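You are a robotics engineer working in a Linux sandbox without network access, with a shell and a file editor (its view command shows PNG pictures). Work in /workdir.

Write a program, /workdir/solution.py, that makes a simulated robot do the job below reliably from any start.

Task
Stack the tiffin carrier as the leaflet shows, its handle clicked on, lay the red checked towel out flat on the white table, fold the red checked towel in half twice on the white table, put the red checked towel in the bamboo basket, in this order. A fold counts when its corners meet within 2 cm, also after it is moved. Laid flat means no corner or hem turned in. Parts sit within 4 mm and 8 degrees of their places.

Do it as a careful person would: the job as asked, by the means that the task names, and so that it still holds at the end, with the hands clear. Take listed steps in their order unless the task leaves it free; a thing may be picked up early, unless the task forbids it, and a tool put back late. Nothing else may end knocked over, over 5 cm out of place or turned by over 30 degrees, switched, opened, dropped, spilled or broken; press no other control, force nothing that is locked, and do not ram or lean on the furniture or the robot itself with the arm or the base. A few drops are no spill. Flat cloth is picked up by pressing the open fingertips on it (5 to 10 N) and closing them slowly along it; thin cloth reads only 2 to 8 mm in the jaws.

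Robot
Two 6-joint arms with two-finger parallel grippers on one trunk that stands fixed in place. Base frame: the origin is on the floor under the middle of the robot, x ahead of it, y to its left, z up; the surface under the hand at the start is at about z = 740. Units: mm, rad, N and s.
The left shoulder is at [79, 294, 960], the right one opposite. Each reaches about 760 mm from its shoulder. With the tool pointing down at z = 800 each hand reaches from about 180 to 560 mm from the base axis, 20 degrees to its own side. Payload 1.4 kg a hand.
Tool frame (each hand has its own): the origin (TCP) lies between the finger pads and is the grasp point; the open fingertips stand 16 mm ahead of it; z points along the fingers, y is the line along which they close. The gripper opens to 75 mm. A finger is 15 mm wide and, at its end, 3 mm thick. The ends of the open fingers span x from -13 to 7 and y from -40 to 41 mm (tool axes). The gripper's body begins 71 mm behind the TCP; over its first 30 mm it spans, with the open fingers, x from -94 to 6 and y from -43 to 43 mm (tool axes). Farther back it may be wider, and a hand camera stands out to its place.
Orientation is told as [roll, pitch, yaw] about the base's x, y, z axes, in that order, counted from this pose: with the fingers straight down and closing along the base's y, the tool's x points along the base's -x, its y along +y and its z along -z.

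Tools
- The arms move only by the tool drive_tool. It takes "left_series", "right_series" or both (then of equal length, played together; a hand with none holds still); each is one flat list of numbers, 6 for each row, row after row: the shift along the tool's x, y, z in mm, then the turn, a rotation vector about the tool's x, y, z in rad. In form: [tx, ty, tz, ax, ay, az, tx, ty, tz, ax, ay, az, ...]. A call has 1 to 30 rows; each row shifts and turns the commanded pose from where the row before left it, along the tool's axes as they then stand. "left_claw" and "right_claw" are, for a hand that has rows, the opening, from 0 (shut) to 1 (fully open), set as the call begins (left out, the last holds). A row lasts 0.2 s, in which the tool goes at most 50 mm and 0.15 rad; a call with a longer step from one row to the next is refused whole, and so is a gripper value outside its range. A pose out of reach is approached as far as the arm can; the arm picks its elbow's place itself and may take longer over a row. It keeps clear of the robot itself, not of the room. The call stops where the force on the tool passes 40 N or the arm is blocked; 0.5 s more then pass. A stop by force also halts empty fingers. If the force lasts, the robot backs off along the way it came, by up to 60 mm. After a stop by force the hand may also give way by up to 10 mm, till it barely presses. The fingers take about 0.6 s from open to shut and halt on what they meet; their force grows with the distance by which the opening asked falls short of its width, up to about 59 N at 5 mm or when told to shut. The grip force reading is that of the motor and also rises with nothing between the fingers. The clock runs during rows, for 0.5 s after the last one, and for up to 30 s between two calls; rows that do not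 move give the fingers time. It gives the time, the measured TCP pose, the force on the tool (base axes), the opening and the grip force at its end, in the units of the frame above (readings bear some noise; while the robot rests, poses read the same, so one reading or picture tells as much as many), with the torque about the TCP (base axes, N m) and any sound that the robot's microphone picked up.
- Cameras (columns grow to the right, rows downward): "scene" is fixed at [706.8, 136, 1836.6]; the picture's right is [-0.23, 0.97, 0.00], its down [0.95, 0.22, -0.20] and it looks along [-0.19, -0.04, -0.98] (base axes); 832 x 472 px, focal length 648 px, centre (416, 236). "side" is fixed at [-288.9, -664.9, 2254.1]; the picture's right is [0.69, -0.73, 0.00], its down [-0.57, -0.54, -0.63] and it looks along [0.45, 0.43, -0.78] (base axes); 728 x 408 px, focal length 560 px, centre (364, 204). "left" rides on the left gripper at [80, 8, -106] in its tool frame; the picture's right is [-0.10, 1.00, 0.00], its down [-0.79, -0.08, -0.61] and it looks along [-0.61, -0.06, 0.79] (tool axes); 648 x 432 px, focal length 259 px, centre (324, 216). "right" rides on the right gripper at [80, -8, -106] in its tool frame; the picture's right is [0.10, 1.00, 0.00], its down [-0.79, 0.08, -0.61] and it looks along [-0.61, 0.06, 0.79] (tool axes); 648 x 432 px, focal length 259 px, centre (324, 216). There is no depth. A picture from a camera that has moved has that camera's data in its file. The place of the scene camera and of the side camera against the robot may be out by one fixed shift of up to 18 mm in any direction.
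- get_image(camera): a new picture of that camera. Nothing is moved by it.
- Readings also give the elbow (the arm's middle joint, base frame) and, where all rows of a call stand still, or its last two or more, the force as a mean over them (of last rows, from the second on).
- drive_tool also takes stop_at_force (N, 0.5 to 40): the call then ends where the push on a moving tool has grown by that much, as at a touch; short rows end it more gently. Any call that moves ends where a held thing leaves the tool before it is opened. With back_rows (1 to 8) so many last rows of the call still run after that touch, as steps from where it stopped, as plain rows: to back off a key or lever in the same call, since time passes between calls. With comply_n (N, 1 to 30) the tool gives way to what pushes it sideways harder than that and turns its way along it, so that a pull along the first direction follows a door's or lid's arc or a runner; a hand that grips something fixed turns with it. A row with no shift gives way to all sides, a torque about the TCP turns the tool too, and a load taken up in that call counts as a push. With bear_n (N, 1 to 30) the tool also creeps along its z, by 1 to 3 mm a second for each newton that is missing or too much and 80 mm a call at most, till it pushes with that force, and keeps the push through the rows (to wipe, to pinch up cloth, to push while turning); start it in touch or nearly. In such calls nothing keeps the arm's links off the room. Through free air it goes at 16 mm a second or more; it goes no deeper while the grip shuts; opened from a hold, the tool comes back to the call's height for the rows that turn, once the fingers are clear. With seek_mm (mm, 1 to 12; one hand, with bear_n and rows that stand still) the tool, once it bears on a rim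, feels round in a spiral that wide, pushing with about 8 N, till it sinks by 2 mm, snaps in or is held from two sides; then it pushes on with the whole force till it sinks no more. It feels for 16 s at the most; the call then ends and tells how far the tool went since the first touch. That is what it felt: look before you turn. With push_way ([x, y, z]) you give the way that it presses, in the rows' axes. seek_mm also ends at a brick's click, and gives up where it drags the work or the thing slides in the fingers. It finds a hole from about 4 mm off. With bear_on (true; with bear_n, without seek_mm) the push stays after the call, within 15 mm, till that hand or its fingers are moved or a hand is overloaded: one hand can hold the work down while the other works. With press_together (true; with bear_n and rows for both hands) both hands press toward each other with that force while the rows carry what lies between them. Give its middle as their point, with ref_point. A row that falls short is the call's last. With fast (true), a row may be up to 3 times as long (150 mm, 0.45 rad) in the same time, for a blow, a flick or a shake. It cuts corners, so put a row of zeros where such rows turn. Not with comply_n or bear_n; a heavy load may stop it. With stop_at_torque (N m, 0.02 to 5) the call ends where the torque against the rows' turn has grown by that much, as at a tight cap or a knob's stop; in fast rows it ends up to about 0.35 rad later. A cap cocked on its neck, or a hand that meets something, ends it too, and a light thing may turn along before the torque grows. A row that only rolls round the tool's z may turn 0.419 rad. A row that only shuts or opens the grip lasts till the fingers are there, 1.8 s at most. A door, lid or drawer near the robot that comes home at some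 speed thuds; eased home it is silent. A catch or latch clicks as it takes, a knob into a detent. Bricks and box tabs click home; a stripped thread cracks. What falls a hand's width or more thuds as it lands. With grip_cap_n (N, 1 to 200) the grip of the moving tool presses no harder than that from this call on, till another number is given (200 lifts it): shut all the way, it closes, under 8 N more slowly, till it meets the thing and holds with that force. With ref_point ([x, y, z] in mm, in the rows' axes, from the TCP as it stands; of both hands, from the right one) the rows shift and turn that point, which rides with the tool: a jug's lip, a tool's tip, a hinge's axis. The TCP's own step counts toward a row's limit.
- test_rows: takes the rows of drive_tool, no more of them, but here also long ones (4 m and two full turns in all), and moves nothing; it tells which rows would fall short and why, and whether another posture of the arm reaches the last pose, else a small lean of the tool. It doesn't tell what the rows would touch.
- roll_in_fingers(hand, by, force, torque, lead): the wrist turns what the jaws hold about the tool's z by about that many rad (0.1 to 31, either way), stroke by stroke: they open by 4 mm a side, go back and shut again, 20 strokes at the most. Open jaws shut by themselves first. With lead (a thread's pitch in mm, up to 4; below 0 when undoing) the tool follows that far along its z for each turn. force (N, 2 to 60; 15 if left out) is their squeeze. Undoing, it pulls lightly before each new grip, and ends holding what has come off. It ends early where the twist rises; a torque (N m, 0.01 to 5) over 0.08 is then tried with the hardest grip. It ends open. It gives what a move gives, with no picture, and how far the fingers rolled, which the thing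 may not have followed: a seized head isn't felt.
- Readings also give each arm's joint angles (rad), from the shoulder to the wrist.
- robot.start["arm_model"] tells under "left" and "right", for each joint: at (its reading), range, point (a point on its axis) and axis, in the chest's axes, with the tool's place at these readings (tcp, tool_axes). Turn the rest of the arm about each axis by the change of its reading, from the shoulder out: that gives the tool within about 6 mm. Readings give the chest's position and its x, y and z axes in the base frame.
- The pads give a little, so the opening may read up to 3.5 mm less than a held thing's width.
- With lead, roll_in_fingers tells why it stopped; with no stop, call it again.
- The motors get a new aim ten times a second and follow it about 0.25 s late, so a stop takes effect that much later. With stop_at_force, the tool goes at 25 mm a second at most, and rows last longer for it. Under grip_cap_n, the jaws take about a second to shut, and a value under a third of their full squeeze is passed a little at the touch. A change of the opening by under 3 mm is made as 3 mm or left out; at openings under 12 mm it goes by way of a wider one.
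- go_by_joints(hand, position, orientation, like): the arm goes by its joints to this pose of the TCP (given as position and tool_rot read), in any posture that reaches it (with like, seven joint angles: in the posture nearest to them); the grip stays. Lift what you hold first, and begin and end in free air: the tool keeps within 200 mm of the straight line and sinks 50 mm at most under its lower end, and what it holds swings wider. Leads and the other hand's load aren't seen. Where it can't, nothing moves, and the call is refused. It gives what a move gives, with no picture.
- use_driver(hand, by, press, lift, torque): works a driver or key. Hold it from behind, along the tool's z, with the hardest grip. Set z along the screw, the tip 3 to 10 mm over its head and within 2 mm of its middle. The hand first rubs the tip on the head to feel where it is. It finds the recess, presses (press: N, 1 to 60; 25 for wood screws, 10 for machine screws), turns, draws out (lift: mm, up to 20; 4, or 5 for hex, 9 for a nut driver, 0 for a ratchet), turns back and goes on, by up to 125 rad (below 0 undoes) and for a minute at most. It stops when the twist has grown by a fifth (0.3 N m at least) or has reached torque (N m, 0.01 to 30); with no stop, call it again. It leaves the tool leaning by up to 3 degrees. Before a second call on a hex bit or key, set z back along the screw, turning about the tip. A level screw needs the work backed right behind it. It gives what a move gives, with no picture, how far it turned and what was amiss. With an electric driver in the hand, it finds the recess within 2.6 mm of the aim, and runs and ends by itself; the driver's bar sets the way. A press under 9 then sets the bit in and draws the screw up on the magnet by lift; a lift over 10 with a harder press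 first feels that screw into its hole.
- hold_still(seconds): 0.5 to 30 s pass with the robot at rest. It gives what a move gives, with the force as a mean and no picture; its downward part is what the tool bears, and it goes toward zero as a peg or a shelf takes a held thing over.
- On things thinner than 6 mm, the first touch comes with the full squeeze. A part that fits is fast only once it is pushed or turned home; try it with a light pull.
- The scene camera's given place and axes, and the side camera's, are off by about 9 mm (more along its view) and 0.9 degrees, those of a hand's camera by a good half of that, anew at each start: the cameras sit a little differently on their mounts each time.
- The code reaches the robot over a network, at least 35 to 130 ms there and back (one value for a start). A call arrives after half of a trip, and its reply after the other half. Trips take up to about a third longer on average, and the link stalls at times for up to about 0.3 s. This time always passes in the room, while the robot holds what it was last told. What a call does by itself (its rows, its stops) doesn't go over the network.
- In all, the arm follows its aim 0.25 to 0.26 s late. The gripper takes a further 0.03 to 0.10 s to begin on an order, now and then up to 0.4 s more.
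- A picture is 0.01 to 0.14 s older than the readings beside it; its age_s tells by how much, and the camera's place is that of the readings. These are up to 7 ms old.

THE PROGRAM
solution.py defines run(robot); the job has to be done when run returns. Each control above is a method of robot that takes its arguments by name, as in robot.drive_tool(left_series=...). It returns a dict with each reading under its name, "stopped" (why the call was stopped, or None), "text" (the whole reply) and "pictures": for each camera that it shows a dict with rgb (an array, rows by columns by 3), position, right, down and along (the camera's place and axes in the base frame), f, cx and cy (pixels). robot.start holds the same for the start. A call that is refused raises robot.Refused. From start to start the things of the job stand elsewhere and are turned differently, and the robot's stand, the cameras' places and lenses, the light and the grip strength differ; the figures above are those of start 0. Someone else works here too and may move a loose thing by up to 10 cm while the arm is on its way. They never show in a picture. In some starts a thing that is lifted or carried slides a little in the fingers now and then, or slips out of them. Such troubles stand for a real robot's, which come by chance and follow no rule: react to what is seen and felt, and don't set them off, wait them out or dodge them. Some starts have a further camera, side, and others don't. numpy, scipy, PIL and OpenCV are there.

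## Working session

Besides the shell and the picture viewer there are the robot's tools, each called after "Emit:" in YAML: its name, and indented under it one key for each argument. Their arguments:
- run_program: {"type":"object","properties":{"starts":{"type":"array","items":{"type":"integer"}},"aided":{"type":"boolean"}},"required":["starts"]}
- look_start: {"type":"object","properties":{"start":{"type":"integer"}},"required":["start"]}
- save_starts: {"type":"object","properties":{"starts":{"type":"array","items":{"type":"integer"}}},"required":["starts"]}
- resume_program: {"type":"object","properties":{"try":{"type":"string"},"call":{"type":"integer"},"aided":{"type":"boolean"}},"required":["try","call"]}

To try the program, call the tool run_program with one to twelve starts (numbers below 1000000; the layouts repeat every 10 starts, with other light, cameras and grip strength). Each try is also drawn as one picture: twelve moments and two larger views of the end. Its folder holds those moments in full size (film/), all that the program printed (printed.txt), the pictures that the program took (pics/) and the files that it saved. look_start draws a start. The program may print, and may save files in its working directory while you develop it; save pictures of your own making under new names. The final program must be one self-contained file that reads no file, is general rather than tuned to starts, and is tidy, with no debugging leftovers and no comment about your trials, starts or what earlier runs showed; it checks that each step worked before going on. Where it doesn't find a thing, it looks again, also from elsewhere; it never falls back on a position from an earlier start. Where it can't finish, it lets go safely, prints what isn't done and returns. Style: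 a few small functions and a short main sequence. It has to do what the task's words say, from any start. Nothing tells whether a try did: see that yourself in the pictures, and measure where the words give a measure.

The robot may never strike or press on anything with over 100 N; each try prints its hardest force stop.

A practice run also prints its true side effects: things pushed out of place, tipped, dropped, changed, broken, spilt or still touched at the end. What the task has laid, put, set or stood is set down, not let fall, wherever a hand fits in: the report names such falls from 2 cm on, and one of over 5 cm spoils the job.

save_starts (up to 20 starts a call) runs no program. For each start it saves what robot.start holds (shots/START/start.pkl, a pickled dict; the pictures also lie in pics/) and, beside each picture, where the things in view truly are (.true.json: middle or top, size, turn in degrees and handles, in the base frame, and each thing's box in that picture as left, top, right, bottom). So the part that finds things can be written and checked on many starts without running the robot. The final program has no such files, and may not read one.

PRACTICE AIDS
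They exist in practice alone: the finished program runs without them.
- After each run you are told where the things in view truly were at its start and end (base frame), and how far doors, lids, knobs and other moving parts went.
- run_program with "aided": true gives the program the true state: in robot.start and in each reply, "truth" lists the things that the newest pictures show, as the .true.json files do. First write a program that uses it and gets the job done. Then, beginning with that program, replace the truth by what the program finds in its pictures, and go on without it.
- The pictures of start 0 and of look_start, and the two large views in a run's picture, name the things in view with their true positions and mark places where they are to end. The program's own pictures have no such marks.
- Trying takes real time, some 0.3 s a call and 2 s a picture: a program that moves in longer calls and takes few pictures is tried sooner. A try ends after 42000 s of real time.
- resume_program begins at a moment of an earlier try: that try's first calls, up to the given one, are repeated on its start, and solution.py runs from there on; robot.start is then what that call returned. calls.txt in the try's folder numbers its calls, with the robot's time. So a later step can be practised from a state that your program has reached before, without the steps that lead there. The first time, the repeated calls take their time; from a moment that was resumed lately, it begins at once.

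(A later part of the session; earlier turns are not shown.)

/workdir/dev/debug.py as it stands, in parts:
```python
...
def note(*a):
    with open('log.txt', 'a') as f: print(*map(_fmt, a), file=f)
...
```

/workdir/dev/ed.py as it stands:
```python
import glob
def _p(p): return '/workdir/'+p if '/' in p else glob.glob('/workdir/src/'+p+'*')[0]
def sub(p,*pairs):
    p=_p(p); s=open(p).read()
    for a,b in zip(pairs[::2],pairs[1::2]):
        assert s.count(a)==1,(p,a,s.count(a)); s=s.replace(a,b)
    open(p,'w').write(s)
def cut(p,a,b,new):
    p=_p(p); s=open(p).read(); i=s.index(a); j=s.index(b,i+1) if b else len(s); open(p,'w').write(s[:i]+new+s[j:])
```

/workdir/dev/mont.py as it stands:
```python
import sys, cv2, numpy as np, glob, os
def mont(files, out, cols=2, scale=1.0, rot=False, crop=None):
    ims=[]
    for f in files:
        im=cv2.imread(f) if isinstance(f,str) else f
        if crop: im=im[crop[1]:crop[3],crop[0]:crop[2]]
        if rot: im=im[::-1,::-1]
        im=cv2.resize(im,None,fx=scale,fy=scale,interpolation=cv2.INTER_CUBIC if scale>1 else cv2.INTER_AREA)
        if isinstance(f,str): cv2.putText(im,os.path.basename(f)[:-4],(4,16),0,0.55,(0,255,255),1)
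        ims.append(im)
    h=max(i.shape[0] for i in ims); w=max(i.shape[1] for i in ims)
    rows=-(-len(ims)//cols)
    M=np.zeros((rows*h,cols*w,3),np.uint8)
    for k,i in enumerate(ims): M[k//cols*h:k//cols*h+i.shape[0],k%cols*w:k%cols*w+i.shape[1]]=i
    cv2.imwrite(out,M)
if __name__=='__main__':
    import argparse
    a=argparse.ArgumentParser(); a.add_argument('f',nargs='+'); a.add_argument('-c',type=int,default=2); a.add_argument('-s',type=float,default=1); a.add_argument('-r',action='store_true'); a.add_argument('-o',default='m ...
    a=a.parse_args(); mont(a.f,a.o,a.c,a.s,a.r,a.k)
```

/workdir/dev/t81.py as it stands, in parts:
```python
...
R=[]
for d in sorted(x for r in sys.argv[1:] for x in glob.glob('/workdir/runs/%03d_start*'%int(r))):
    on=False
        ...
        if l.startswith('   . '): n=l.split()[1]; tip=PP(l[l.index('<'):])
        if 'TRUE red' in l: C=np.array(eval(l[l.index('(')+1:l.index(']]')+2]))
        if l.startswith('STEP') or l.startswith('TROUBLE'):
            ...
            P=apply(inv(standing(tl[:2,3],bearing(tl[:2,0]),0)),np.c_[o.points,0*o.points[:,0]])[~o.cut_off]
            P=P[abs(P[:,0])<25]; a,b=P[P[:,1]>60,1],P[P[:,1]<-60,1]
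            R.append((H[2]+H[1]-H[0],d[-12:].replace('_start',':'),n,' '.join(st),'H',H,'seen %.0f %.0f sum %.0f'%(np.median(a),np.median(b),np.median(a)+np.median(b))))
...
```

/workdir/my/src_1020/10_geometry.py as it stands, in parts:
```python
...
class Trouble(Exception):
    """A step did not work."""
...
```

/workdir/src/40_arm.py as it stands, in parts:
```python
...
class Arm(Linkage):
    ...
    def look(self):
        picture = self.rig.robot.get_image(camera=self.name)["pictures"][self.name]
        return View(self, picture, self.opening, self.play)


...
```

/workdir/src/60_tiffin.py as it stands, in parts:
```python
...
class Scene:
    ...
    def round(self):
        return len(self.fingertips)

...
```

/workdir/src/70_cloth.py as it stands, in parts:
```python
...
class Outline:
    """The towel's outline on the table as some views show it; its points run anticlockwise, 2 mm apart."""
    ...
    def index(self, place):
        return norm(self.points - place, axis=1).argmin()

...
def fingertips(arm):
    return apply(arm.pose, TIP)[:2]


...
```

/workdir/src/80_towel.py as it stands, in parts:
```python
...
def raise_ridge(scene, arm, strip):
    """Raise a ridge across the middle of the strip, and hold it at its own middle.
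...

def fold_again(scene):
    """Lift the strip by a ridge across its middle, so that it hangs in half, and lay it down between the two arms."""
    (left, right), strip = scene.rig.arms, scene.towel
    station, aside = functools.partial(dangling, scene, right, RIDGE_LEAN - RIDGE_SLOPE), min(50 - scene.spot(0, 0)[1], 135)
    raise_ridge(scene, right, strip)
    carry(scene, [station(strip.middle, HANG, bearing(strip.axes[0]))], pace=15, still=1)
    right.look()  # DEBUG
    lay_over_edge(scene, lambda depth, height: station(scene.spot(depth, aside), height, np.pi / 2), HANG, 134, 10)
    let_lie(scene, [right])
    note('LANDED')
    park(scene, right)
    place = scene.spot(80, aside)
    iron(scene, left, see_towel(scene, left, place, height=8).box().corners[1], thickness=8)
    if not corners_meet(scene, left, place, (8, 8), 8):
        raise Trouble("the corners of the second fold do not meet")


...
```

```bash
cd /workdir/dev; cat > e.py <<'EOF'
from ed import *
sub('80_towel','''def fold_again(scene):''','''def holds_middle(scene, arm, strip):
    """Whether the strip's two ends lie equally far from the hand that holds its ridge."""
    outline = Outline([arm.look()], scene.edge, 4)
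    ahead, aside = strip.axes @ (outline.points[~outline.cut_off] - fingertips(arm)).T
    ends = aside[abs(ahead) < 6] - 1.5
    note('ends', ends.max(initial=0) + ends.min(initial=0))
    return abs(ends.max(initial=0) + ends.min(initial=0)) < 17


def fold_again(scene):''','''    raise_ridge(scene, right, strip)
''','''    raise_ridge(scene, right, strip)
    if not holds_middle(scene, right, strip):
        raise Trouble("the towel is not held by its middle")
''')
sub('dev/t81.py',"P=P[abs(P[:,0])<25]; a,b=P[P[:,1]>60,1],P[P[:,1]<-60,1]","P=P[abs(P[:,0])<6]; a,b=P[:,1].max(),P[:,1].min()")
EOF
python3 e.py; python3 t81.py 64 66 71 73 2>&1 | awk '{printf "%s ", $NF}'; echo; cat t61.py; python3 t61.py 73 | cut -c1-420; python3 t61.py 71 | cut -c1-420
```

```text
-33 -26 -19 -14 -5 -2 -9 -1 -2 6 2 -3 4 -3 -1 2 13 -1 -5 5 -1 -7 5 3 -5 1 -4 -4 -3 6 4 -1 3 1 10 3 -3 -5 12 -4 -1 3 -7 -1 8 10 12 -3 7 -1 4 -2 3 8 -4 9 3 -4 13 31 5 10 27 43 fail fail fail 
from lib import *
for r in sys.argv[1:]:
  for d in sorted(glob.glob('/workdir/runs/0%s_start*'%r),key=lambda d:d[-1]):
    L=open(d+'/log.txt').read().split('STEP lay_flat',1)[-1].split('STEP fold_once')[0].split('\n'); G={}; out=[]; order=''; size=''
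    for l in L:
        if l.startswith('gather'): P=PP(l[l.index('<'):]); G[l.split()[1]]=P; order+=l.split()[1][0]
        if l.startswith('towel'): order+='T'
        if l.startswith('span'):
            kind='H' if re.search('Tr+l+$',order) else 'A' if order[-1]=='l' else 'D'
            out.append('%s%d>%d'%(kind,norm((G['left']-G['right'])[:2,3]),float(l.split()[1])) if kind=='H' else '%s%d'%(kind,float(l.split()[1])))
        if l.startswith('box'): w=l.split(); out.append('s%d'%float(w[3])); size=w[2]
        if l.startswith('TROUBLE'): out.append('!')
    print(d[-11:].replace('_start',':'),*out,size)
73:110 A292 D265 H257>254 s42 A267 H236>230 s31 A324 ! A319 A291 H269>290 s11 s21 H248>231 s40 s18 ! A339 D255 H225>222 s19 s10 H265>255 s16 s33 H259>255 s12 s10 H272>264 s12 A350 D271 H278>291 [250.5,313.4]
73:111 A355 D232 ! A317 H233>278 s23 s7 [334.3,337.3]
73:112 ! A313 D275 H256>247 s35 s31 H286>303 s26 H288>298 s9 s17 H287>292 s12 s4 [337.7,333.4]
73:113 A381 D271 A351 D273 H255>232 s19 s11 H288>292 s23 H279>283 s9 s9 H286>291 s12 s6 A275 A344 H192>210 s244 A321 D249 H267>284 s18 s16 H282>288 s19 s8 [331.8,342.3]
73:114 A402 D305 H283>301 s4 s4 [333.3,336.4]
73:124 A379 D356 H278>295 s7 s5 [337.8,338.7]
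73:115 A327 H261>253 s70 A321 D279 H268>293 s20 s33 H273>279 s27 s8 H282>296 s17 s7 H287>293 s12 s4 [339.0,332.4]
73:116 A324 D244 A369 D258 H279>294 s6 s3 [333.8,336.7]
73:126 A317 D250 ! A330 D246 H277>294 s9 s20 H288>294 s7 s3 [336.6,335.1]
73:117 A362 D250 H283>297 s20 s6 [336.5,335.9]
73:108 A407 D286 H254>243 s138 A386 D244 H268>293 s21 s5 [338.2,334.4]
73:109 A376 D248 H284>290 s10 s24 H272>259 s36 s36 A263 H252>262 s18 H281>289 s16 s5 [333.8,334.7]
71:100 A357 D273 H277>292 s11 s4 [336.6,334.9]
71:101 A293 A332 D348 ! A338 A316 H226>230 s38 A330 D249 H274>293 s9 s18 H287>297 s9 s3 [334.4,333.4]
71:102 A343 D233 H227>266 s18 s18 H270>254 s22 s5 [334.7,335.7]
71:103 ! A352 A394 A377 D239 A413 D304 H281>290 s8 s8 [335.9,343.2]
71:104 A296 H279>294 s4 s4 [334.3,334.0]
71:105 A342 H290>297 s13 s7 H258>268 s17 s8 [338.1,331.2]
71:106 A304 D245 H280>289 s4 s3 [335.5,335.5]
71:107 A330 A360 D265 H249>274 s16 s15 H284>290 s17 s5 [333.2,334.0]
071:98 A355 D257 H277>300 s24 s6 [335.3,332.7]
071:99 A311 A375 D250 H280>293 s14 s17 H284>293 s4 s4 [336.2,334.7]
```

```bash
cd /workdir/dev; cat > t82.py <<'EOF'
# flatness verdicts: every lies_flat with truth side lengths and the close looks
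from lib import *
for d in sorted(x for r in sys.argv[1:] for x in glob.glob('/workdir/runs/%03d_start*'%int(r))):
    step=''; out=None
    def tr(): 
        D=np.sort(cdist(C,C)[np.triu_indices(4,1)]); return '%s z%s'%(D.round().astype(int),C[:,2]-740)
    for l in open(d+'/log.txt'):
        if l.startswith('   . '): n=l.split()[1]
        if 'TRUE red' in l: C=np.array(eval(l[l.index('(')+1:l.index(']]')+2])); rest=l[l.index(']]')+3:-2]
        if out and (l.startswith('STEP') or l.startswith('towel') or l.startswith('TROUBLE')):
            print(*out,tr(),rest,'OK' if 'fold_once' in l else 'rej'); out=None
        if l.startswith('STEP'): step=l.split()[1]
        if l.startswith('STATE') and step=='lay_flat': out=[d[-12:].replace('_start',':'),n]
        if out and l.startswith('box'): out+=[l.split()[2],'s%d'%float(l.split()[3])]
        if out and l.startswith('close'): out.append(l.split()[1] if len(out)%2 else '.')
EOF
python3 t82.py 71 73 | grep rej | cut -c1-150
```

```text
071:101 777 [333.4,334.7] s18 [333 335 337 338 475 475] z[1 1 1 1] 1,747 rej
071:101 2039 [335.0,334.0] s16 [312 317 333 333 443 472] z[10  1  1  5] 0.98,751 rej
071:101 2147 [333.0,333.4] s7 . 2166 . 2187 [321 329 331 333 456 473] z[ 1 17  9  1] 0.99,757 rej
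071:101 2295 [333.9,335.5] s15 [314 317 333 334 444 473] z[9 1 1 7] 1,749 rej
071:101 2405 [335.1,335.1] s6 . 2425 . 2448 [321 329 332 335 457 474] z[ 1 18  8  1] 1,758 rej
071:101 3270 [333.0,333.3] s17 [324 333 333 336 466 472] z[ 3  1  1 13] 1,753 rej
071:102 527 [305.2,307.9] s18 [274 322 326 336 429 460] z[  5 -24 -21   2] 0.86,763 rej
071:102 1973 [336.8,334.9] s5 . 1994 . 2009 . 2027 . 2046 [333 334 334 336 470 476] z[6 1 5 1] 1,750 rej
071:104 793 [333.3,332.5] s18 [333 336 337 339 475 476] z[1 1 1 1] 1,747 rej
071:104 1260 [333.2,335.5] s19 [334 335 336 336 471 477] z[1 6 1 1] 1,748 rej
071:105 423 [348.5,334.1] s7 [334 335 335 335 473 474] z[ 1  1  2 -5] 1,746 rej
071:107 545 [332.5,332.6] s15 [333 333 333 336 472 472] z[4 1 1 4] 1,747 rej
/071:98 1598 [334.9,334.4] s17 [330 334 335 336 469 475] z[1 1 1 1] 1,747 rej
/071:99 654 [334.6,333.6] s17 [333 334 336 337 473 474] z[1 1 2 1] 1,745 rej
/071:99 1249 [267.5,282.3] s29 [190 245 256 302 325 370] z[  5   1 -65 -32] 0.68,768 rej
073:109 492 [331.2,334.4] s24 [325 333 333 335 467 470] z[  6   1 -23   2] 1,747 rej
073:109 597 [333.9,331.7] s36 [253 291 301 302 321 474] z[1 2 9 1] 0.97,757 rej
073:110 779 [323.5,322.5] s21 [261 282 321 325 376 456] z[ 24 -12 -21   1] 0.91,770 rej
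073:110 887 [301.9,293.5] s18 [248 280 288 310 372 423] z[  3  -8 -32   1] 0.81,761 rej
073:110 1094 [306.3,322.0] s10 [266 272 325 333 394 443] z[ 12 -33 -19   1] 0.88,766 rej
073:110 1198 [282.4,314.9] s33 [233 275 279 293 365 396] z[ 1 26  1  4] 0.79,766 rej
073:110 1300 [303.3,323.0] s10 [266 280 315 325 385 446] z[ 25 -30 -27   1] 0.88,776 rej
073:111 1452 [334.6,332.5] s19 [331 335 335 336 470 476] z[4 1 3 1] 1,747 rej
073:111 1567 [333.9,334.9] s14 [309 315 332 333 446 465] z[1 3 4 1] 1,748 rej
073:112 636 [329.4,336.4] s31 [292 332 334 338 438 473] z[  3 -45   4   1] 0.98,747 rej
073:112 792 [334.7,333.9] s17 [331 336 336 337 472 475] z[2 1 1 1] 1,747 rej
073:113 591 [330.2,337.3] s11 . 610 . 625 [315 328 336 337 456 475] z[ 1 18  6  1] 1,758 rej
073:113 773 [332.1,338.9] s9 . 792 . 809 . 827 . 848 [332 334 334 335 469 475] z[1 6 6 3] 1,748 rej
073:113 963 [332.9,342.2] s6 . 984 [334 336 337 338 475 475] z[3 4 5 1] 1,748 rej
073:113 1319 [329.9,338.4] s16 [329 330 334 335 468 471] z[2 1 7 1] 1,748 rej
073:114 1551 [333.8,335.3] s17 [317 319 328 329 436 477] z[ 7 17  1  1] 0.99,757 rej
073:115 850 [327.5,333.4] s33 [305 328 336 336 452 468] z[-46   1   2   1] 0.97,748 rej
073:115 962 [339.4,332.7] s8 . 982 . 1002 . 1020 . 1038 [316 319 335 336 449 474] z[1 1 1 1] 1,748 rej
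073:115 1148 [339.2,335.6] s7 . 1167 . 1186 . 1205 . 1221 [326 330 333 337 461 477] z[ 9 13  1  1] 1,753 rej
073:117 1262 [333.9,332.9] s16 [321 330 334 336 460 473] z[ 1 22  5  1] 1,762 rej
073:117 1375 [337.2,336.9] s17 [301 317 336 337 436 475] z[7 1 1 8] 1,753 rej
073:117 1529 [335.6,336.4] s20 [300 314 336 337 431 476] z[6 1 1 6] 1,755 rej
073:124 816 [334.5,337.4] s15 [335 335 338 338 476 476] z[1 3 1 1] 1,746 rej
073:124 935 [296.1,338.0] s11 [297 314 334 337 448 458] z[  1   1 -32 -54] 0.91,746 rej
073:126 572 [336.4,334.6] s20 [332 333 335 338 473 474] z[4 1 1 1] 1,746 rej
```

```bash
cd /workdir; ls; wc -l src/*; cat dev/build.sh; cat dev/debug.py
```

```text
dev
my
pics
runs
shots
solution.py
src
start0
    92 src/10_geometry.py
   115 src/20_model.py
   248 src/30_view.py
   191 src/40_arm.py
   306 src/50_parts.py
   396 src/60_tiffin.py
   332 src/70_cloth.py
   427 src/80_towel.py
    72 src/90_main.py
  2179 total
#!/bin/bash
# build.sh [extra dev files placed before debug.py]
cd /workdir; cat src/*.py "$@" dev/debug.py > solution.py; python3 -m py_compile solution.py; rm -rf __pycache__


# ==== development only ====
import pickle as _pk, time as _time, traceback as _tb, os as _os, re as _re
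np.set_printoptions(precision=1, suppress=True, linewidth=200)
def _fmt(x):
    if isinstance(x, np.ndarray) and x.shape == (4, 4):
        R = x[:3, :3] if x[2, 2] > 0 else x[:3, :3] @ DOWN[:3, :3]
        return '<%.1f %.1f %.1f | y%.1f p%.1f r%.1f>' % (*x[:3, 3], *Rotation.from_matrix(R).as_euler('ZYX', degrees=True))
    if isinstance(x, (float, np.floating)): return '%.2f' % x
    if isinstance(x, np.ndarray): return str(np.round(x, 1).tolist()).replace(' ', '')
    if isinstance(x, (list, tuple)): return '(' + ' '.join(map(_fmt, x)) + ')'
    return str(x)
def note(*a):
    with open('log.txt', 'a') as f: print(*map(_fmt, a), file=f)
_T0, CAP = _time.time(), 6000
class _Spy:
    def __init__(s, robot):
        s.r = robot; s.start = robot.start; s.Refused = robot.Refused; s.n = 0; s.seen = {}; s.truth = {}; s.tell(robot.start)
    def tell(s, r):
        for t in r.get('truth', []):
            s.truth[t['name']] = t
            if not _re.search('tier|tiffin|towel|basket', t['name']): continue
            d = (t.get('centre'), t.get('yaw'), t.get('tilt')) if 'own_corners' not in t else (np.array(t['own_corners']).astype(int).tolist(), t['lies_open'], t['top_z'])
            if d[0] and s.seen.get(t['name']) != d: s.seen[t['name']] = d; note('      TRUE', t['name'], str(d).replace('.0', '').replace(' ', ''))
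    def get_image(s, **k):
        r = s.r.get_image(**k); s.n += 1; s.last = r; s.tell(r); return r
    def drive_tool(s, **k):
        if _time.time() - _T0 > CAP: raise TimeoutError('time cap')
        r = s.r.drive_tool(**k); s.n += 1
        for h in ('left', 'right'):
            if h + '_series' in k:
                _rig.readings = r; a = getattr(_rig, h); a.follow()
                note('   .', s.n, h[0], 't%.0f' % r['clock'], 'n%d' % (len(k[h + '_series']) // 6), a.pose @ shift(TIP), 'F', np.array(r[h + '_contact_force']), 'op', r[h + '_opening'], *[f'{a}={b}' for a, b in k.items() if 'series' not in a and 'claw' not in a])
        extra = {a: b for a, b in r.items() if b and not _re.match(r'(left|right)_|chest|clock|text|pictures|truth|stops so far|.*joints allow', a)}
        if extra: note('   !!', s.n, str(extra)[:330], 'out of reach' in r['text'])
        s.tell(r); return r
    def __getattr__(s, a):
        s.n += 1; return getattr(s.r, a)
_init = Rig.__init__
def _init2(self, robot):
    global _rig
    _rig = self; _init(self, robot)
Rig.__init__ = _init2
_look = Arm.look
def _look2(self):
    v = _look(self); r = self.rig.robot; v.n = r.n; _os.makedirs('v', exist_ok=True)
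    P = dict(r.last['pictures'][self.name]); P['rgb'] = cv2.imencode('.png', P['rgb'])[1]
    _pk.dump((self.name, P, self.opening, self.play, self.faults, dict(r.truth, mount=self.mount)), open('v/%03d.pkl' % r.n, 'wb')); note('   look', r.n, self.name); return v
Arm.look = _look2
_cal = calibrate
def calibrate(arms, *a):
    t = _time.time(); _cal(arms, *a)
    for arm in arms: note('   cal', arm.name, np.degrees(arm.faults[:6]), arm.faults[10:13], arm.faults[16:19], '%.1fs' % (_time.time() - t), ''.join(str(len(d)) for v, d in a[0] if v.arm is arm))
_run = run
def run(robot):
    t = _time.time()
    try: _run(_Spy(robot))
    except Exception: note(_tb.format_exc()); print(_tb.format_exc()[-60:])
    note('real', _time.time() - t)
def keep_state(scene):
    r = scene.rig.robot; note('STATE', r.n)
    _pk.dump(dict(faults=[a.faults for a in scene.rig.arms], mounts=[a.mount for a in scene.rig.arms], frame=scene.frame, edge=scene.edge, n=r.n, truth=r.truth, pos=scene.rig.readings['left_position'], rpos=scene.rig.readings['right_position'], box=None if scene.towel is None else (*scene.towel[:4], [tuple(s) for s in scene.towel.corners])), open('state%d.pkl' % r.n, 'wb'))
```

```bash
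cd /workdir; cat src/80_towel.py
```

```text
# ---------------------------------------------------------------- laying the towel flat

TRUE_CORNER = 0.5       # the least quality of a corner that is trusted


def find_towel(scene):
    """Search the free part of the table with the right hand's camera."""
    park(scene, scene.rig.left)
    for depth, aside in ((170, -60), (170, -300), (330, -150), (20, -150), (300, 120)):
        try:
            return see_towel(scene, scene.rig.right, scene.spot(depth, aside))
        except Trouble:
            continue
    raise Trouble("the towel is not in sight")


def trail(scene, arm):
    """Let the towel hang from one hand and lay it out behind the hand; its lowest corner comes to lie in the open."""
    way = ((0, 420), (150, 420), (-250, 25), (-330, 12)) if arm is scene.rig.right else ((0, 420), (-170, 400), (110, 15))
    stations = [{arm: carrying(arm, scene.spot(140, aside), height, -0.4 * arm.side)} for aside, height in way]
    carry(scene, [lifted(scene, 400 if fingertips(arm)[1] > scene.frame[1, 3] - 150 else 200), *stations[:2]], still=2)
    carry(scene, stations[2:])


def spread(scene, yaw):
    """Lift the towel with both hands, part them until it holds them back, and lay it on the table."""
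    def part(by):
        carry(scene, [{arm: shift(0, arm.side * by / 2, 0) @ arm.pose for arm in scene.rig.arms}], pace=8)
        return by

    carry(scene, [lifted(scene, 100), abreast(scene, max(span(scene), 215), yaw, 150, 350)], still=2)
    asked = span(scene)
    while asked < min(span(scene) + 35, 480):
        asked += part(24)
    taut = max(span(scene) - 10, 210)
    note('span', taut)
    part(taut - asked)
    station = functools.partial(abreast, scene, taut, yaw, slant=np.interp(taut, (320, 360), (0, 0.22)))
    lay_over_edge(scene, station, min(345, 690 - taut), np.clip(taut + 50, 315, 335), 10)


def can_take(scene, arm, spot, other, along_hem=True):
    """Whether a hand can pinch at a spot while the other hand is at another place."""
    reaches = np.linspace(arm.base[:2], spot.place, 30), np.linspace(scene.rig.other(arm).base[:2], other, 30)
    return cdist(*reaches).min() > 215 and pinching(scene, arm, spot, other - spot.place if along_hem else None, PINCH + 5) is not None


def first_holds(outline):
    """Where to begin with a crumpled towel: on the hems that leave a true corner, as far as they lie straight, or at any corner."""
    for corner in outline.corners():
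        index = outline.index(corner.place)
        for steps in (55, -55, 45, -45, 35, -35) if corner.quality > TRUE_CORNER else ():
            leg = outline.stretch(*sorted((index, index + steps + 14 * np.sign(steps))))
            normal = left_of(unit(leg[-1] - leg[0]))
            if np.ptp(leg @ normal) < 9:
                yield Spot(outline.stretch(index + steps, index + steps + 1)[0], normal[None], 0.0)
        yield corner


def corners_near(scene, arm, place):
    corners = see_towel(scene, arm, place, looks=1).corners()
    if not corners:
        raise Trouble("no corner of the towel is in sight")
    return corners


def unfold(scene, outline):
    """Find two neighbouring corners of the crumpled towel and spread it by them.

    Held anywhere, the towel hangs with a corner lowest, and held by its hem, with a far one. Held by that hem
    and that corner, it hangs with a neighbour of that corner lowest.
    """
    left, right = scene.rig.arms
    untried = (spot for spot in first_holds(outline) if all(norm(spot.place - place) > 8 for place in scene.holds))
    spot = next((spot for spot in untried if pinching(scene, right, spot, width=PINCH + 5) is not None), None)
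    if spot is None:
        scene.holds.clear()
        raise Trouble("the towel is out of reach")
    scene.holds.append(spot.place)
    for _ in range(3):
        pinch(scene, right, spot)
        trail(scene, right)
        held = fingertips(right)
        spot = max(corners_near(scene, left, scene.spot(140, 20)), key=lambda spot: norm(spot.place - held))
        if norm(spot.place - held) > 290 and can_take(scene, left, spot, held, along_hem=False):
            break
        let_lie(scene, [right])
        park(scene, left)
    else:
        return
    pinch(scene, left, spot)
    spread(scene, 0.9)
    let_lie(scene, [right])
    held = fingertips(left)
    spot = min(corners_near(scene, right, scene.spot(100, -70)), key=lambda spot: spot.place[0] - 30 * spot.quality)
    if 235 < norm(spot.place - held) < 370 and can_take(scene, right, spot, held):
        pinch(scene, right, spot, held - spot.place)
        spread(scene, 1.1)
    let_lie(scene, scene.holding)


def hem_ends(scene, outline):
    """The best two ends of a long straight hem that the hands can take, the left one first; None if there are none."""
    pairs = []
    for start, end in itertools.permutations(outline.corners(), 2):
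        first, last = outline.index(start.place), outline.index(end.place)
        hem, way = outline.stretch(first, first + (last - first) % len(outline.points) + 1), end.place - start.place
        if max(start.quality, end.quality) > TRUE_CORNER and 245 < norm(way) < 380 and abs((hem - start.place) @ left_of(unit(way))).max() < 28:
            pairs.append((start.quality + end.quality - 0.3 * unit(way)[1], (start, end) if way[1] < 0 else (end, start)))
    return next((pair for _, pair in sorted(pairs, key=lambda item: -item[0])
                 if all(can_take(scene, arm, spot, other.place) for arm, spot, other in zip(scene.rig.arms, pair, pair[::-1]))), None)


def take_hem(scene, ends):
    pinch(scene, scene.rig.right, ends[1], ends[0].place - ends[1].place)
    pinch(scene, scene.rig.left, ends[0], ends[1].place - ends[0].place)


def smooth_out(scene, box):
    """Take the last creases out of the open towel.

    It is lifted by its near hem, set down far out and drawn in until that hem hangs over the table's edge. Then it
    is slid back onto the table by its far corners.
    """
    arms = scene.rig.arms
    take_hem(scene, box.corners[:2])
    station, hang = functools.partial(abreast, scene, span(scene), 1.4), span(scene) - 22
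    carry(scene, [lifted(scene, 80), station(150, hang + 40), station(350, hang + 25)], still=2)
    carry(scene, [station(270, hang - 45), station(90, 110), station(overhang(scene, station, -30, 30), 30)], pace=18)
    let_lie(scene, arms)
    starts = [spot.place + 16 * spot.normals.sum(0) for spot in closer_corners(scene, find_towel(scene).box().corners[2:])]
    apart = norm(starts[0] - starts[1]) + 6
    drag(scene, starts, [scene.spot(apart + 34, aside) for aside in (140, 140 - apart)])


def closer_corners(scene, corners):
    """Corners that lie left and right in turn, each as the hand on its side sees it from nearby."""
    for arm, spot in zip(itertools.cycle(scene.rig.arms), corners):
        park(scene, scene.rig.other(arm))
        yield look_closer(scene, arm, spot)


def is_square(box, within):
    note('box', box.middle, box.sizes, box.stray, [spot.quality for spot in box.corners])
    return box.sizes.min() > 240 and np.ptp(box.sizes) < within and box.stray < within


def lies_open(box):
    """Whether the towel is roughly square, with the whole of its near hem in the open."""
    left, right = box.corners[:2]
    return is_square(box, 70) and min(left.quality, right.quality) > (0.2 if norm(left.place - right.place) > 315 else TRUE_CORNER)


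def lies_flat(scene):
    """Whether the towel is a clean square with its four corners in the open; each is ironed and looked at from nearby."""
    scene.towel = box = find_towel(scene).box()
    keep_state(scene)  # DEBUG
    if not is_square(box, 14):
        return False
    for arm, indices in zip(scene.rig.arms, ((0, 2), (1, 3))):
        park(scene, scene.rig.other(arm))
        for index in indices:
            iron(scene, arm, look_closer(scene, arm, box.corners[index]))
            box.corners[index] = look_closer(scene, arm, box.corners[index])
            if box.corners[index].quality == 0:
                return False
    return True


def lay_flat(scene):
    """Work on the towel until it lies flat before the robot."""
    outline = find_towel(scene)
    for _ in range(8):
        unfold(scene, outline)
        outline = find_towel(scene)
        for _ in range(4):
            ends = hem_ends(scene, outline)
            if ends is None:
                break
            take_hem(scene, ends)
            spread(scene, 1.3)
            let_lie(scene, scene.rig.arms)
            outline = find_towel(scene)
            if lies_open(outline.box()):
                smooth_out(scene, outline.box())
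                if lies_flat(scene):
                    return
                outline = find_towel(scene)
    raise Trouble("the towel does not lie flat")


# ---------------------------------------------------------------- folding the towel

FOUR_LAYERS = 2.85      # the least that the jaws read with four layers of cloth in them
RIDGE_LEAN = 0.35       # how far a hand leans along the ridge that it holds, to reach the middle of the table
RIDGE_SLOPE = 0.25      # how steeply a ridge rises toward the end at which it was begun
HANG = 188.0            # how high the towel is held to hang free in quarters
GRIP_ASIDE = 8.0        # how far from its middle, toward the loose corners, the last crease is held


def corners_meet(scene, arm, place, stripes, height):
    """Whether the folded towel is a clean rectangle of so many stripes, with its top lying smooth and square."""
    outline = see_towel(scene, arm, place, height=height)
    scene.towel = box = outline.box()
    note('FOLD', box.middle, box.sizes, height, box.stray, box.sizes.min() > 100 and [100 * x for x in outline.checks(box)])
    keep_state(scene)  # DEBUG
    if not (abs(box.sizes - STRIPE * np.array(stripes) - [2.5, -0.5]).max() < 7.5 and box.stray < 25):
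        return False
    regularity, skews = outline.checks(box)
    return regularity > 0.68 and abs(skews - [0.01, 0.005]).max() < 0.036


def fold_once(scene):
    """Lift the towel by the middles of its side hems, so that it hangs in half, and lay it down."""
    left, right = scene.rig.arms
    flat = scene.towel
    for arm, corners in ((right, flat.corners[1::2]), (left, flat.corners[::2])):
        near, far = (look_closer(scene, arm, spot).place for spot in corners)
        note('hem', near, far, norm(far - near), flat.sizes[0])
        inward = -arm.side * left_of(unit(far - near))
        pinch(scene, arm, Spot((near + far) / 2 - 1.5 * unit(far - near), inward[None], 0.0), inward)
    station = functools.partial(abreast, scene, span(scene), 1.3)
    carry(scene, [lifted(scene, 60), station(170, flat.sizes[0] / 2 + 23)])
    lay_over_edge(scene, station, flat.sizes[0] / 2 + 23, flat.sizes[0] / 2 + 13, 8)
    let_lie(scene, scene.rig.arms)
    park(scene, left)
    if not corners_meet(scene, right, scene.spot(115, 0), (8, 16), 4):
        raise Trouble("the corners of the first fold do not meet")


def raise_ridge(scene, arm, strip):
    """Raise a ridge across the middle of the strip, and hold it at its own middle.

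    Only next to the crease does the lower layer come up too, so the ridge is begun there.
    """
    def at(ahead, height):
        return touching(strip.middle + [ahead, 0.5] @ strip.axes, height + level(scene, arm), bearing(strip.axes[0]), RIDGE_LEAN)

    places = np.linspace(strip.sizes[0] / 2 - 16, 0, 4)
    gather(scene, arm, at(places[0], 5), 62, 9.5, thickness=2.6)
    for here, there, height in zip(places, places[1:], (14, 14, 18)):
        arm.move(at(here, 36), pace=10)
        for deeper in (0, 4):
            arm.grip(26, 1)
            arm.move(at(there, height - deeper), pace=10, within=2.5)
            arm.grip(0, 1)
            note('walk', arm.opening, arm.look().n)
            if arm.opening > FOUR_LAYERS:
                break
        else:
            raise Trouble("the fingers do not catch both layers of the towel")


def holds_middle(scene, arm, strip):
    """Whether the strip's two ends lie equally far from the hand that holds its ridge."""
    outline = Outline([arm.look()], scene.edge, 4)
    ahead, aside = strip.axes @ (outline.points[~outline.cut_off] - fingertips(arm)).T
    ends = aside[abs(ahead) < 6] - 1.5
    note('ends', ends.max(initial=0) + ends.min(initial=0))
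    return abs(ends.max(initial=0) + ends.min(initial=0)) < 17


def fold_again(scene):
    """Lift the strip by a ridge across its middle, so that it hangs in half, and lay it down between the two arms."""
    (left, right), strip = scene.rig.arms, scene.towel
    station, aside = functools.partial(dangling, scene, right, RIDGE_LEAN - RIDGE_SLOPE), min(50 - scene.spot(0, 0)[1], 135)
    raise_ridge(scene, right, strip)
    if not holds_middle(scene, right, strip):
        raise Trouble("the towel is not held by its middle")
    carry(scene, [station(strip.middle, HANG, bearing(strip.axes[0]))], pace=15, still=1)
    right.look()  # DEBUG
    lay_over_edge(scene, lambda depth, height: station(scene.spot(depth, aside), height, np.pi / 2), HANG, 134, 10)
    let_lie(scene, [right])
    note('LANDED')
    park(scene, right)
    place = scene.spot(80, aside)
    iron(scene, left, see_towel(scene, left, place, height=8).box().corners[1], thickness=8)
    if not corners_meet(scene, left, place, (8, 8), 8):
        raise Trouble("the corners of the second fold do not meet")


def by_crease(scene, axes, place, height):
    """A station of the left hand with its fingers in line with the last crease, or as nearly so as its wrist turns."""
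    arm = scene.rig.left
    return dangling(scene, arm, 0.0, place, height, min(bearing(axes[1]), bearing(place + [0, 60] - arm.base[:2]) + 1.88))


def find_crease(scene):
    """The place on the folded towel's last crease by which it is to be held, and the towel's axes."""
    arm = scene.rig.left
    packet = see_towel(scene, arm, scene.towel.middle, distance=400, height=10).box()
    place = packet.middle + [packet.sizes[0] / 2, -GRIP_ASIDE] @ packet.axes
    travel(arm, by_crease(scene, packet.axes, place - 13 * packet.axes[0], 75)[arm], scene.around(arm), claw=0)
    outline = Outline([arm.look()], scene.edge, 10)
    ahead, aside = packet.axes @ (outline.points[~outline.cut_off] - place).T
    crease = ahead[(abs(ahead) < 35) & (abs(aside) < 50)]
    if not len(crease):
        raise Trouble("the towel is not where it was")
    note('crease', np.median(crease), len(crease), np.ptp(crease))
    return place + np.median(crease) * packet.axes[0], packet.axes


def catch_crease(scene):
    """Catch the folded towel by both faces of its raised crease; a press on it would drag its top layer along.

    Gives the place of the grip and the towel's axes.
    """
    arm = scene.rig.left
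    for inside, height in ((13, 10), (13, 9), (11, 8), (10, 6), (12, 4)):
        crease, axes = find_crease(scene)
        place = crease - inside * axes[0]
        straddle(scene, arm, by_crease(scene, axes, place, height + level(scene, arm))[arm], 46)
        arm.look()  # DEBUG
        arm.grip(20, 1)
        arm.grip(0, 1)
        note('took', arm.opening, arm.look().n)
        if arm.opening > FOUR_LAYERS - 0.2:
            return place, axes
        let_lie(scene, [arm])
    raise Trouble("the fingers do not catch the folded towel")


def lift_by_crease(scene, place, axes):
    way = (-15, 70), (-55, 135), (-90, HANG + 12)
    carry(scene, [by_crease(scene, axes, place + ahead * axes[0], height) for ahead, height in way], pace=15)
    scene.rig.left.look()  # DEBUG


def even_out(scene):
    """Lay down the towel that hangs by its last crease, and let its layers settle between the open fingers before they close again.

    Gives the place of the grip and the towel's axes.
    """
    def station(depth, height):
        return by_crease(scene, np.eye(2), scene.spot(depth, 130), height)

    arm = scene.rig.left
    lay_over_edge(scene, station, HANG + 10, 160, 10)
    arm.settle(station(160, 8.5 + level(scene, arm))[arm], 2)
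    arm.grip(12, 8)
    note('LANDED', arm.look().n)
    arm.grip(0, 1)
    note('took', arm.opening, arm.look().n)
    if arm.opening < FOUR_LAYERS - 0.2:
        raise Trouble("the fingers do not catch the folded towel")
    return fingertips(arm), np.eye(2)


# ---------------------------------------------------------------- the basket

BASKET_SIZE, BASKET_HEIGHT = 225.0, 35.0


def basket_in(scene, view, near, within):
    """The basket's pose, or None: a square of tan with the bare table around it."""
    points = grid(np.arange(100, 860, 2.0), np.arange(150, 900, 2.0), TABLE + BASKET_HEIGHT)
    on_table = apply(inv(scene.edge), points)[..., 0] > 80
    possible = on_table & (norm(points[..., :2] - near, axis=-1) < within)
    colours = np.log(view.sample(view.rgb, points) + 0.05)
    seen = colours[on_table & view.sees(points)]
    red, green, blue = np.moveaxis(colours - np.median(seen[seen[:, 2] > np.percentile(seen[:, 2], 60)], 0), -1, 0)
    towel = cv2.dilate((view.sample(redness(view), points) > 0.25).astype(np.uint8), disk(25))
    tan = np.where((green - blue > 0.16) & (red > green), 1, -1) * view.sees(points) * (towel == 0)
    x, y = 2.0 * np.mgrid[-90:91, -90:91]
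    found = []
    for yaw in np.arange(-np.pi / 4, np.pi / 4, 0.02):
        beyond = np.maximum(abs(x * np.cos(yaw) + y * np.sin(yaw)), abs(y * np.cos(yaw) - x * np.sin(yaw))) - BASKET_SIZE / 2
        border = -np.sign(beyond) * (abs(beyond) < 12)
        _, score, _, (column, row) = cv2.minMaxLoc(cv2.filter2D(tan.astype(np.float32), -1, border / abs(border).sum()) * possible)
        found.append((score, standing(points[row, column], yaw)))
    score, pose = max(found, key=lambda item: item[0])
    note('basket', score, pose)
    return pose if score > 0.3 else None


def find_basket(scene):
    for place in ((450, 550), (330, 650), (600, 450)):
        basket = basket_in(scene, look_at(scene, scene.rig.left, np.array(place), 420), place, 350)
        if basket is not None:
            return basket
    raise Trouble("the basket is not in sight")


def way_in(scene, basket):
    """Stations that lower the hanging towel before the table and draw it into the basket; edge and rim comb it straight."""
    before = max(-100, NEAREST - scene.edge[0, 3]) - scene.depth(basket[:2, 3])
    way = (before, 200), (before, 100), (-110, 85), (-20, 85), (30, 50), (72, 14)
    return [by_crease(scene, basket[:2, :2].T, apply(basket, [ahead, -GRIP_ASIDE, 0])[:2], height) for ahead, height in way]


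def put_in_basket(scene):
    """Carry the folded towel past the near side of the carrier, and lay it in the basket with the same side up."""
    arm, basket = scene.rig.left, find_basket(scene)
    lift_by_crease(scene, *catch_crease(scene))
    lift_by_crease(scene, *even_out(scene))
    near = max(scene.spot(-60, 0)[0], NEAREST)
    places = [np.array([near, scene.frame[1, 3] + aside]) for aside in (-90, 60)]
    carry(scene, [by_crease(scene, np.eye(2), place, 200) for place in places] + way_in(scene, basket)[:1], still=1)
    seen = basket_in(scene, arm.look(), basket[:2, 3], 115)
    if seen is not None and norm((seen - basket)[:2, 3]) > 25:
        basket = seen
    stations = way_in(scene, basket)
    carry(scene, stations[:1], pace=20, still=2)
    carry(scene, stations[1:], pace=19)
    arm.look()  # DEBUG
    let_lie(scene, [arm])
    if not corners_meet(scene, arm, basket[:2, 3], (8, 8), 12):
        raise Trouble("the towel's corners have come apart")
    if abs(apply(inv(find_basket(scene)), np.r_[scene.towel.middle, TABLE])).max() > (BASKET_SIZE - scene.towel.sizes.min()) / 2:
        raise Trouble("the towel does not lie in the basket")


def fetch_back(scene):
    """If the towel has come to the basket in disorder, bring it back to the free part of the table."""
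    if scene.towel is None or scene.towel.middle[1] < scene.frame[1, 3]:
        return
    arm, basket = scene.rig.left, find_basket(scene)
    packet = see_towel(scene, arm, basket[:2, 3], height=12).box()
    inside = np.clip(apply(inv(basket), np.r_[packet.middle, TABLE]) + [40, 25, 0], -45, 45)
    place = apply(basket, inside)[:2]
    gather(scene, arm, carrying(arm, place, 12 + level(scene, arm), bearing(place - arm.base[:2])), 60, 9.5)
    carry(scene, [{arm: carrying(arm, place, 380)}])
    scene.towel = None
    near = scene.spot(0, 0)[0]
    carry(scene, [{arm: carrying(arm, np.array([near, y]), 420)} for y in (place[1], scene.frame[1, 3], scene.frame[1, 3] - 150)])
    put_towel_down(scene)
```

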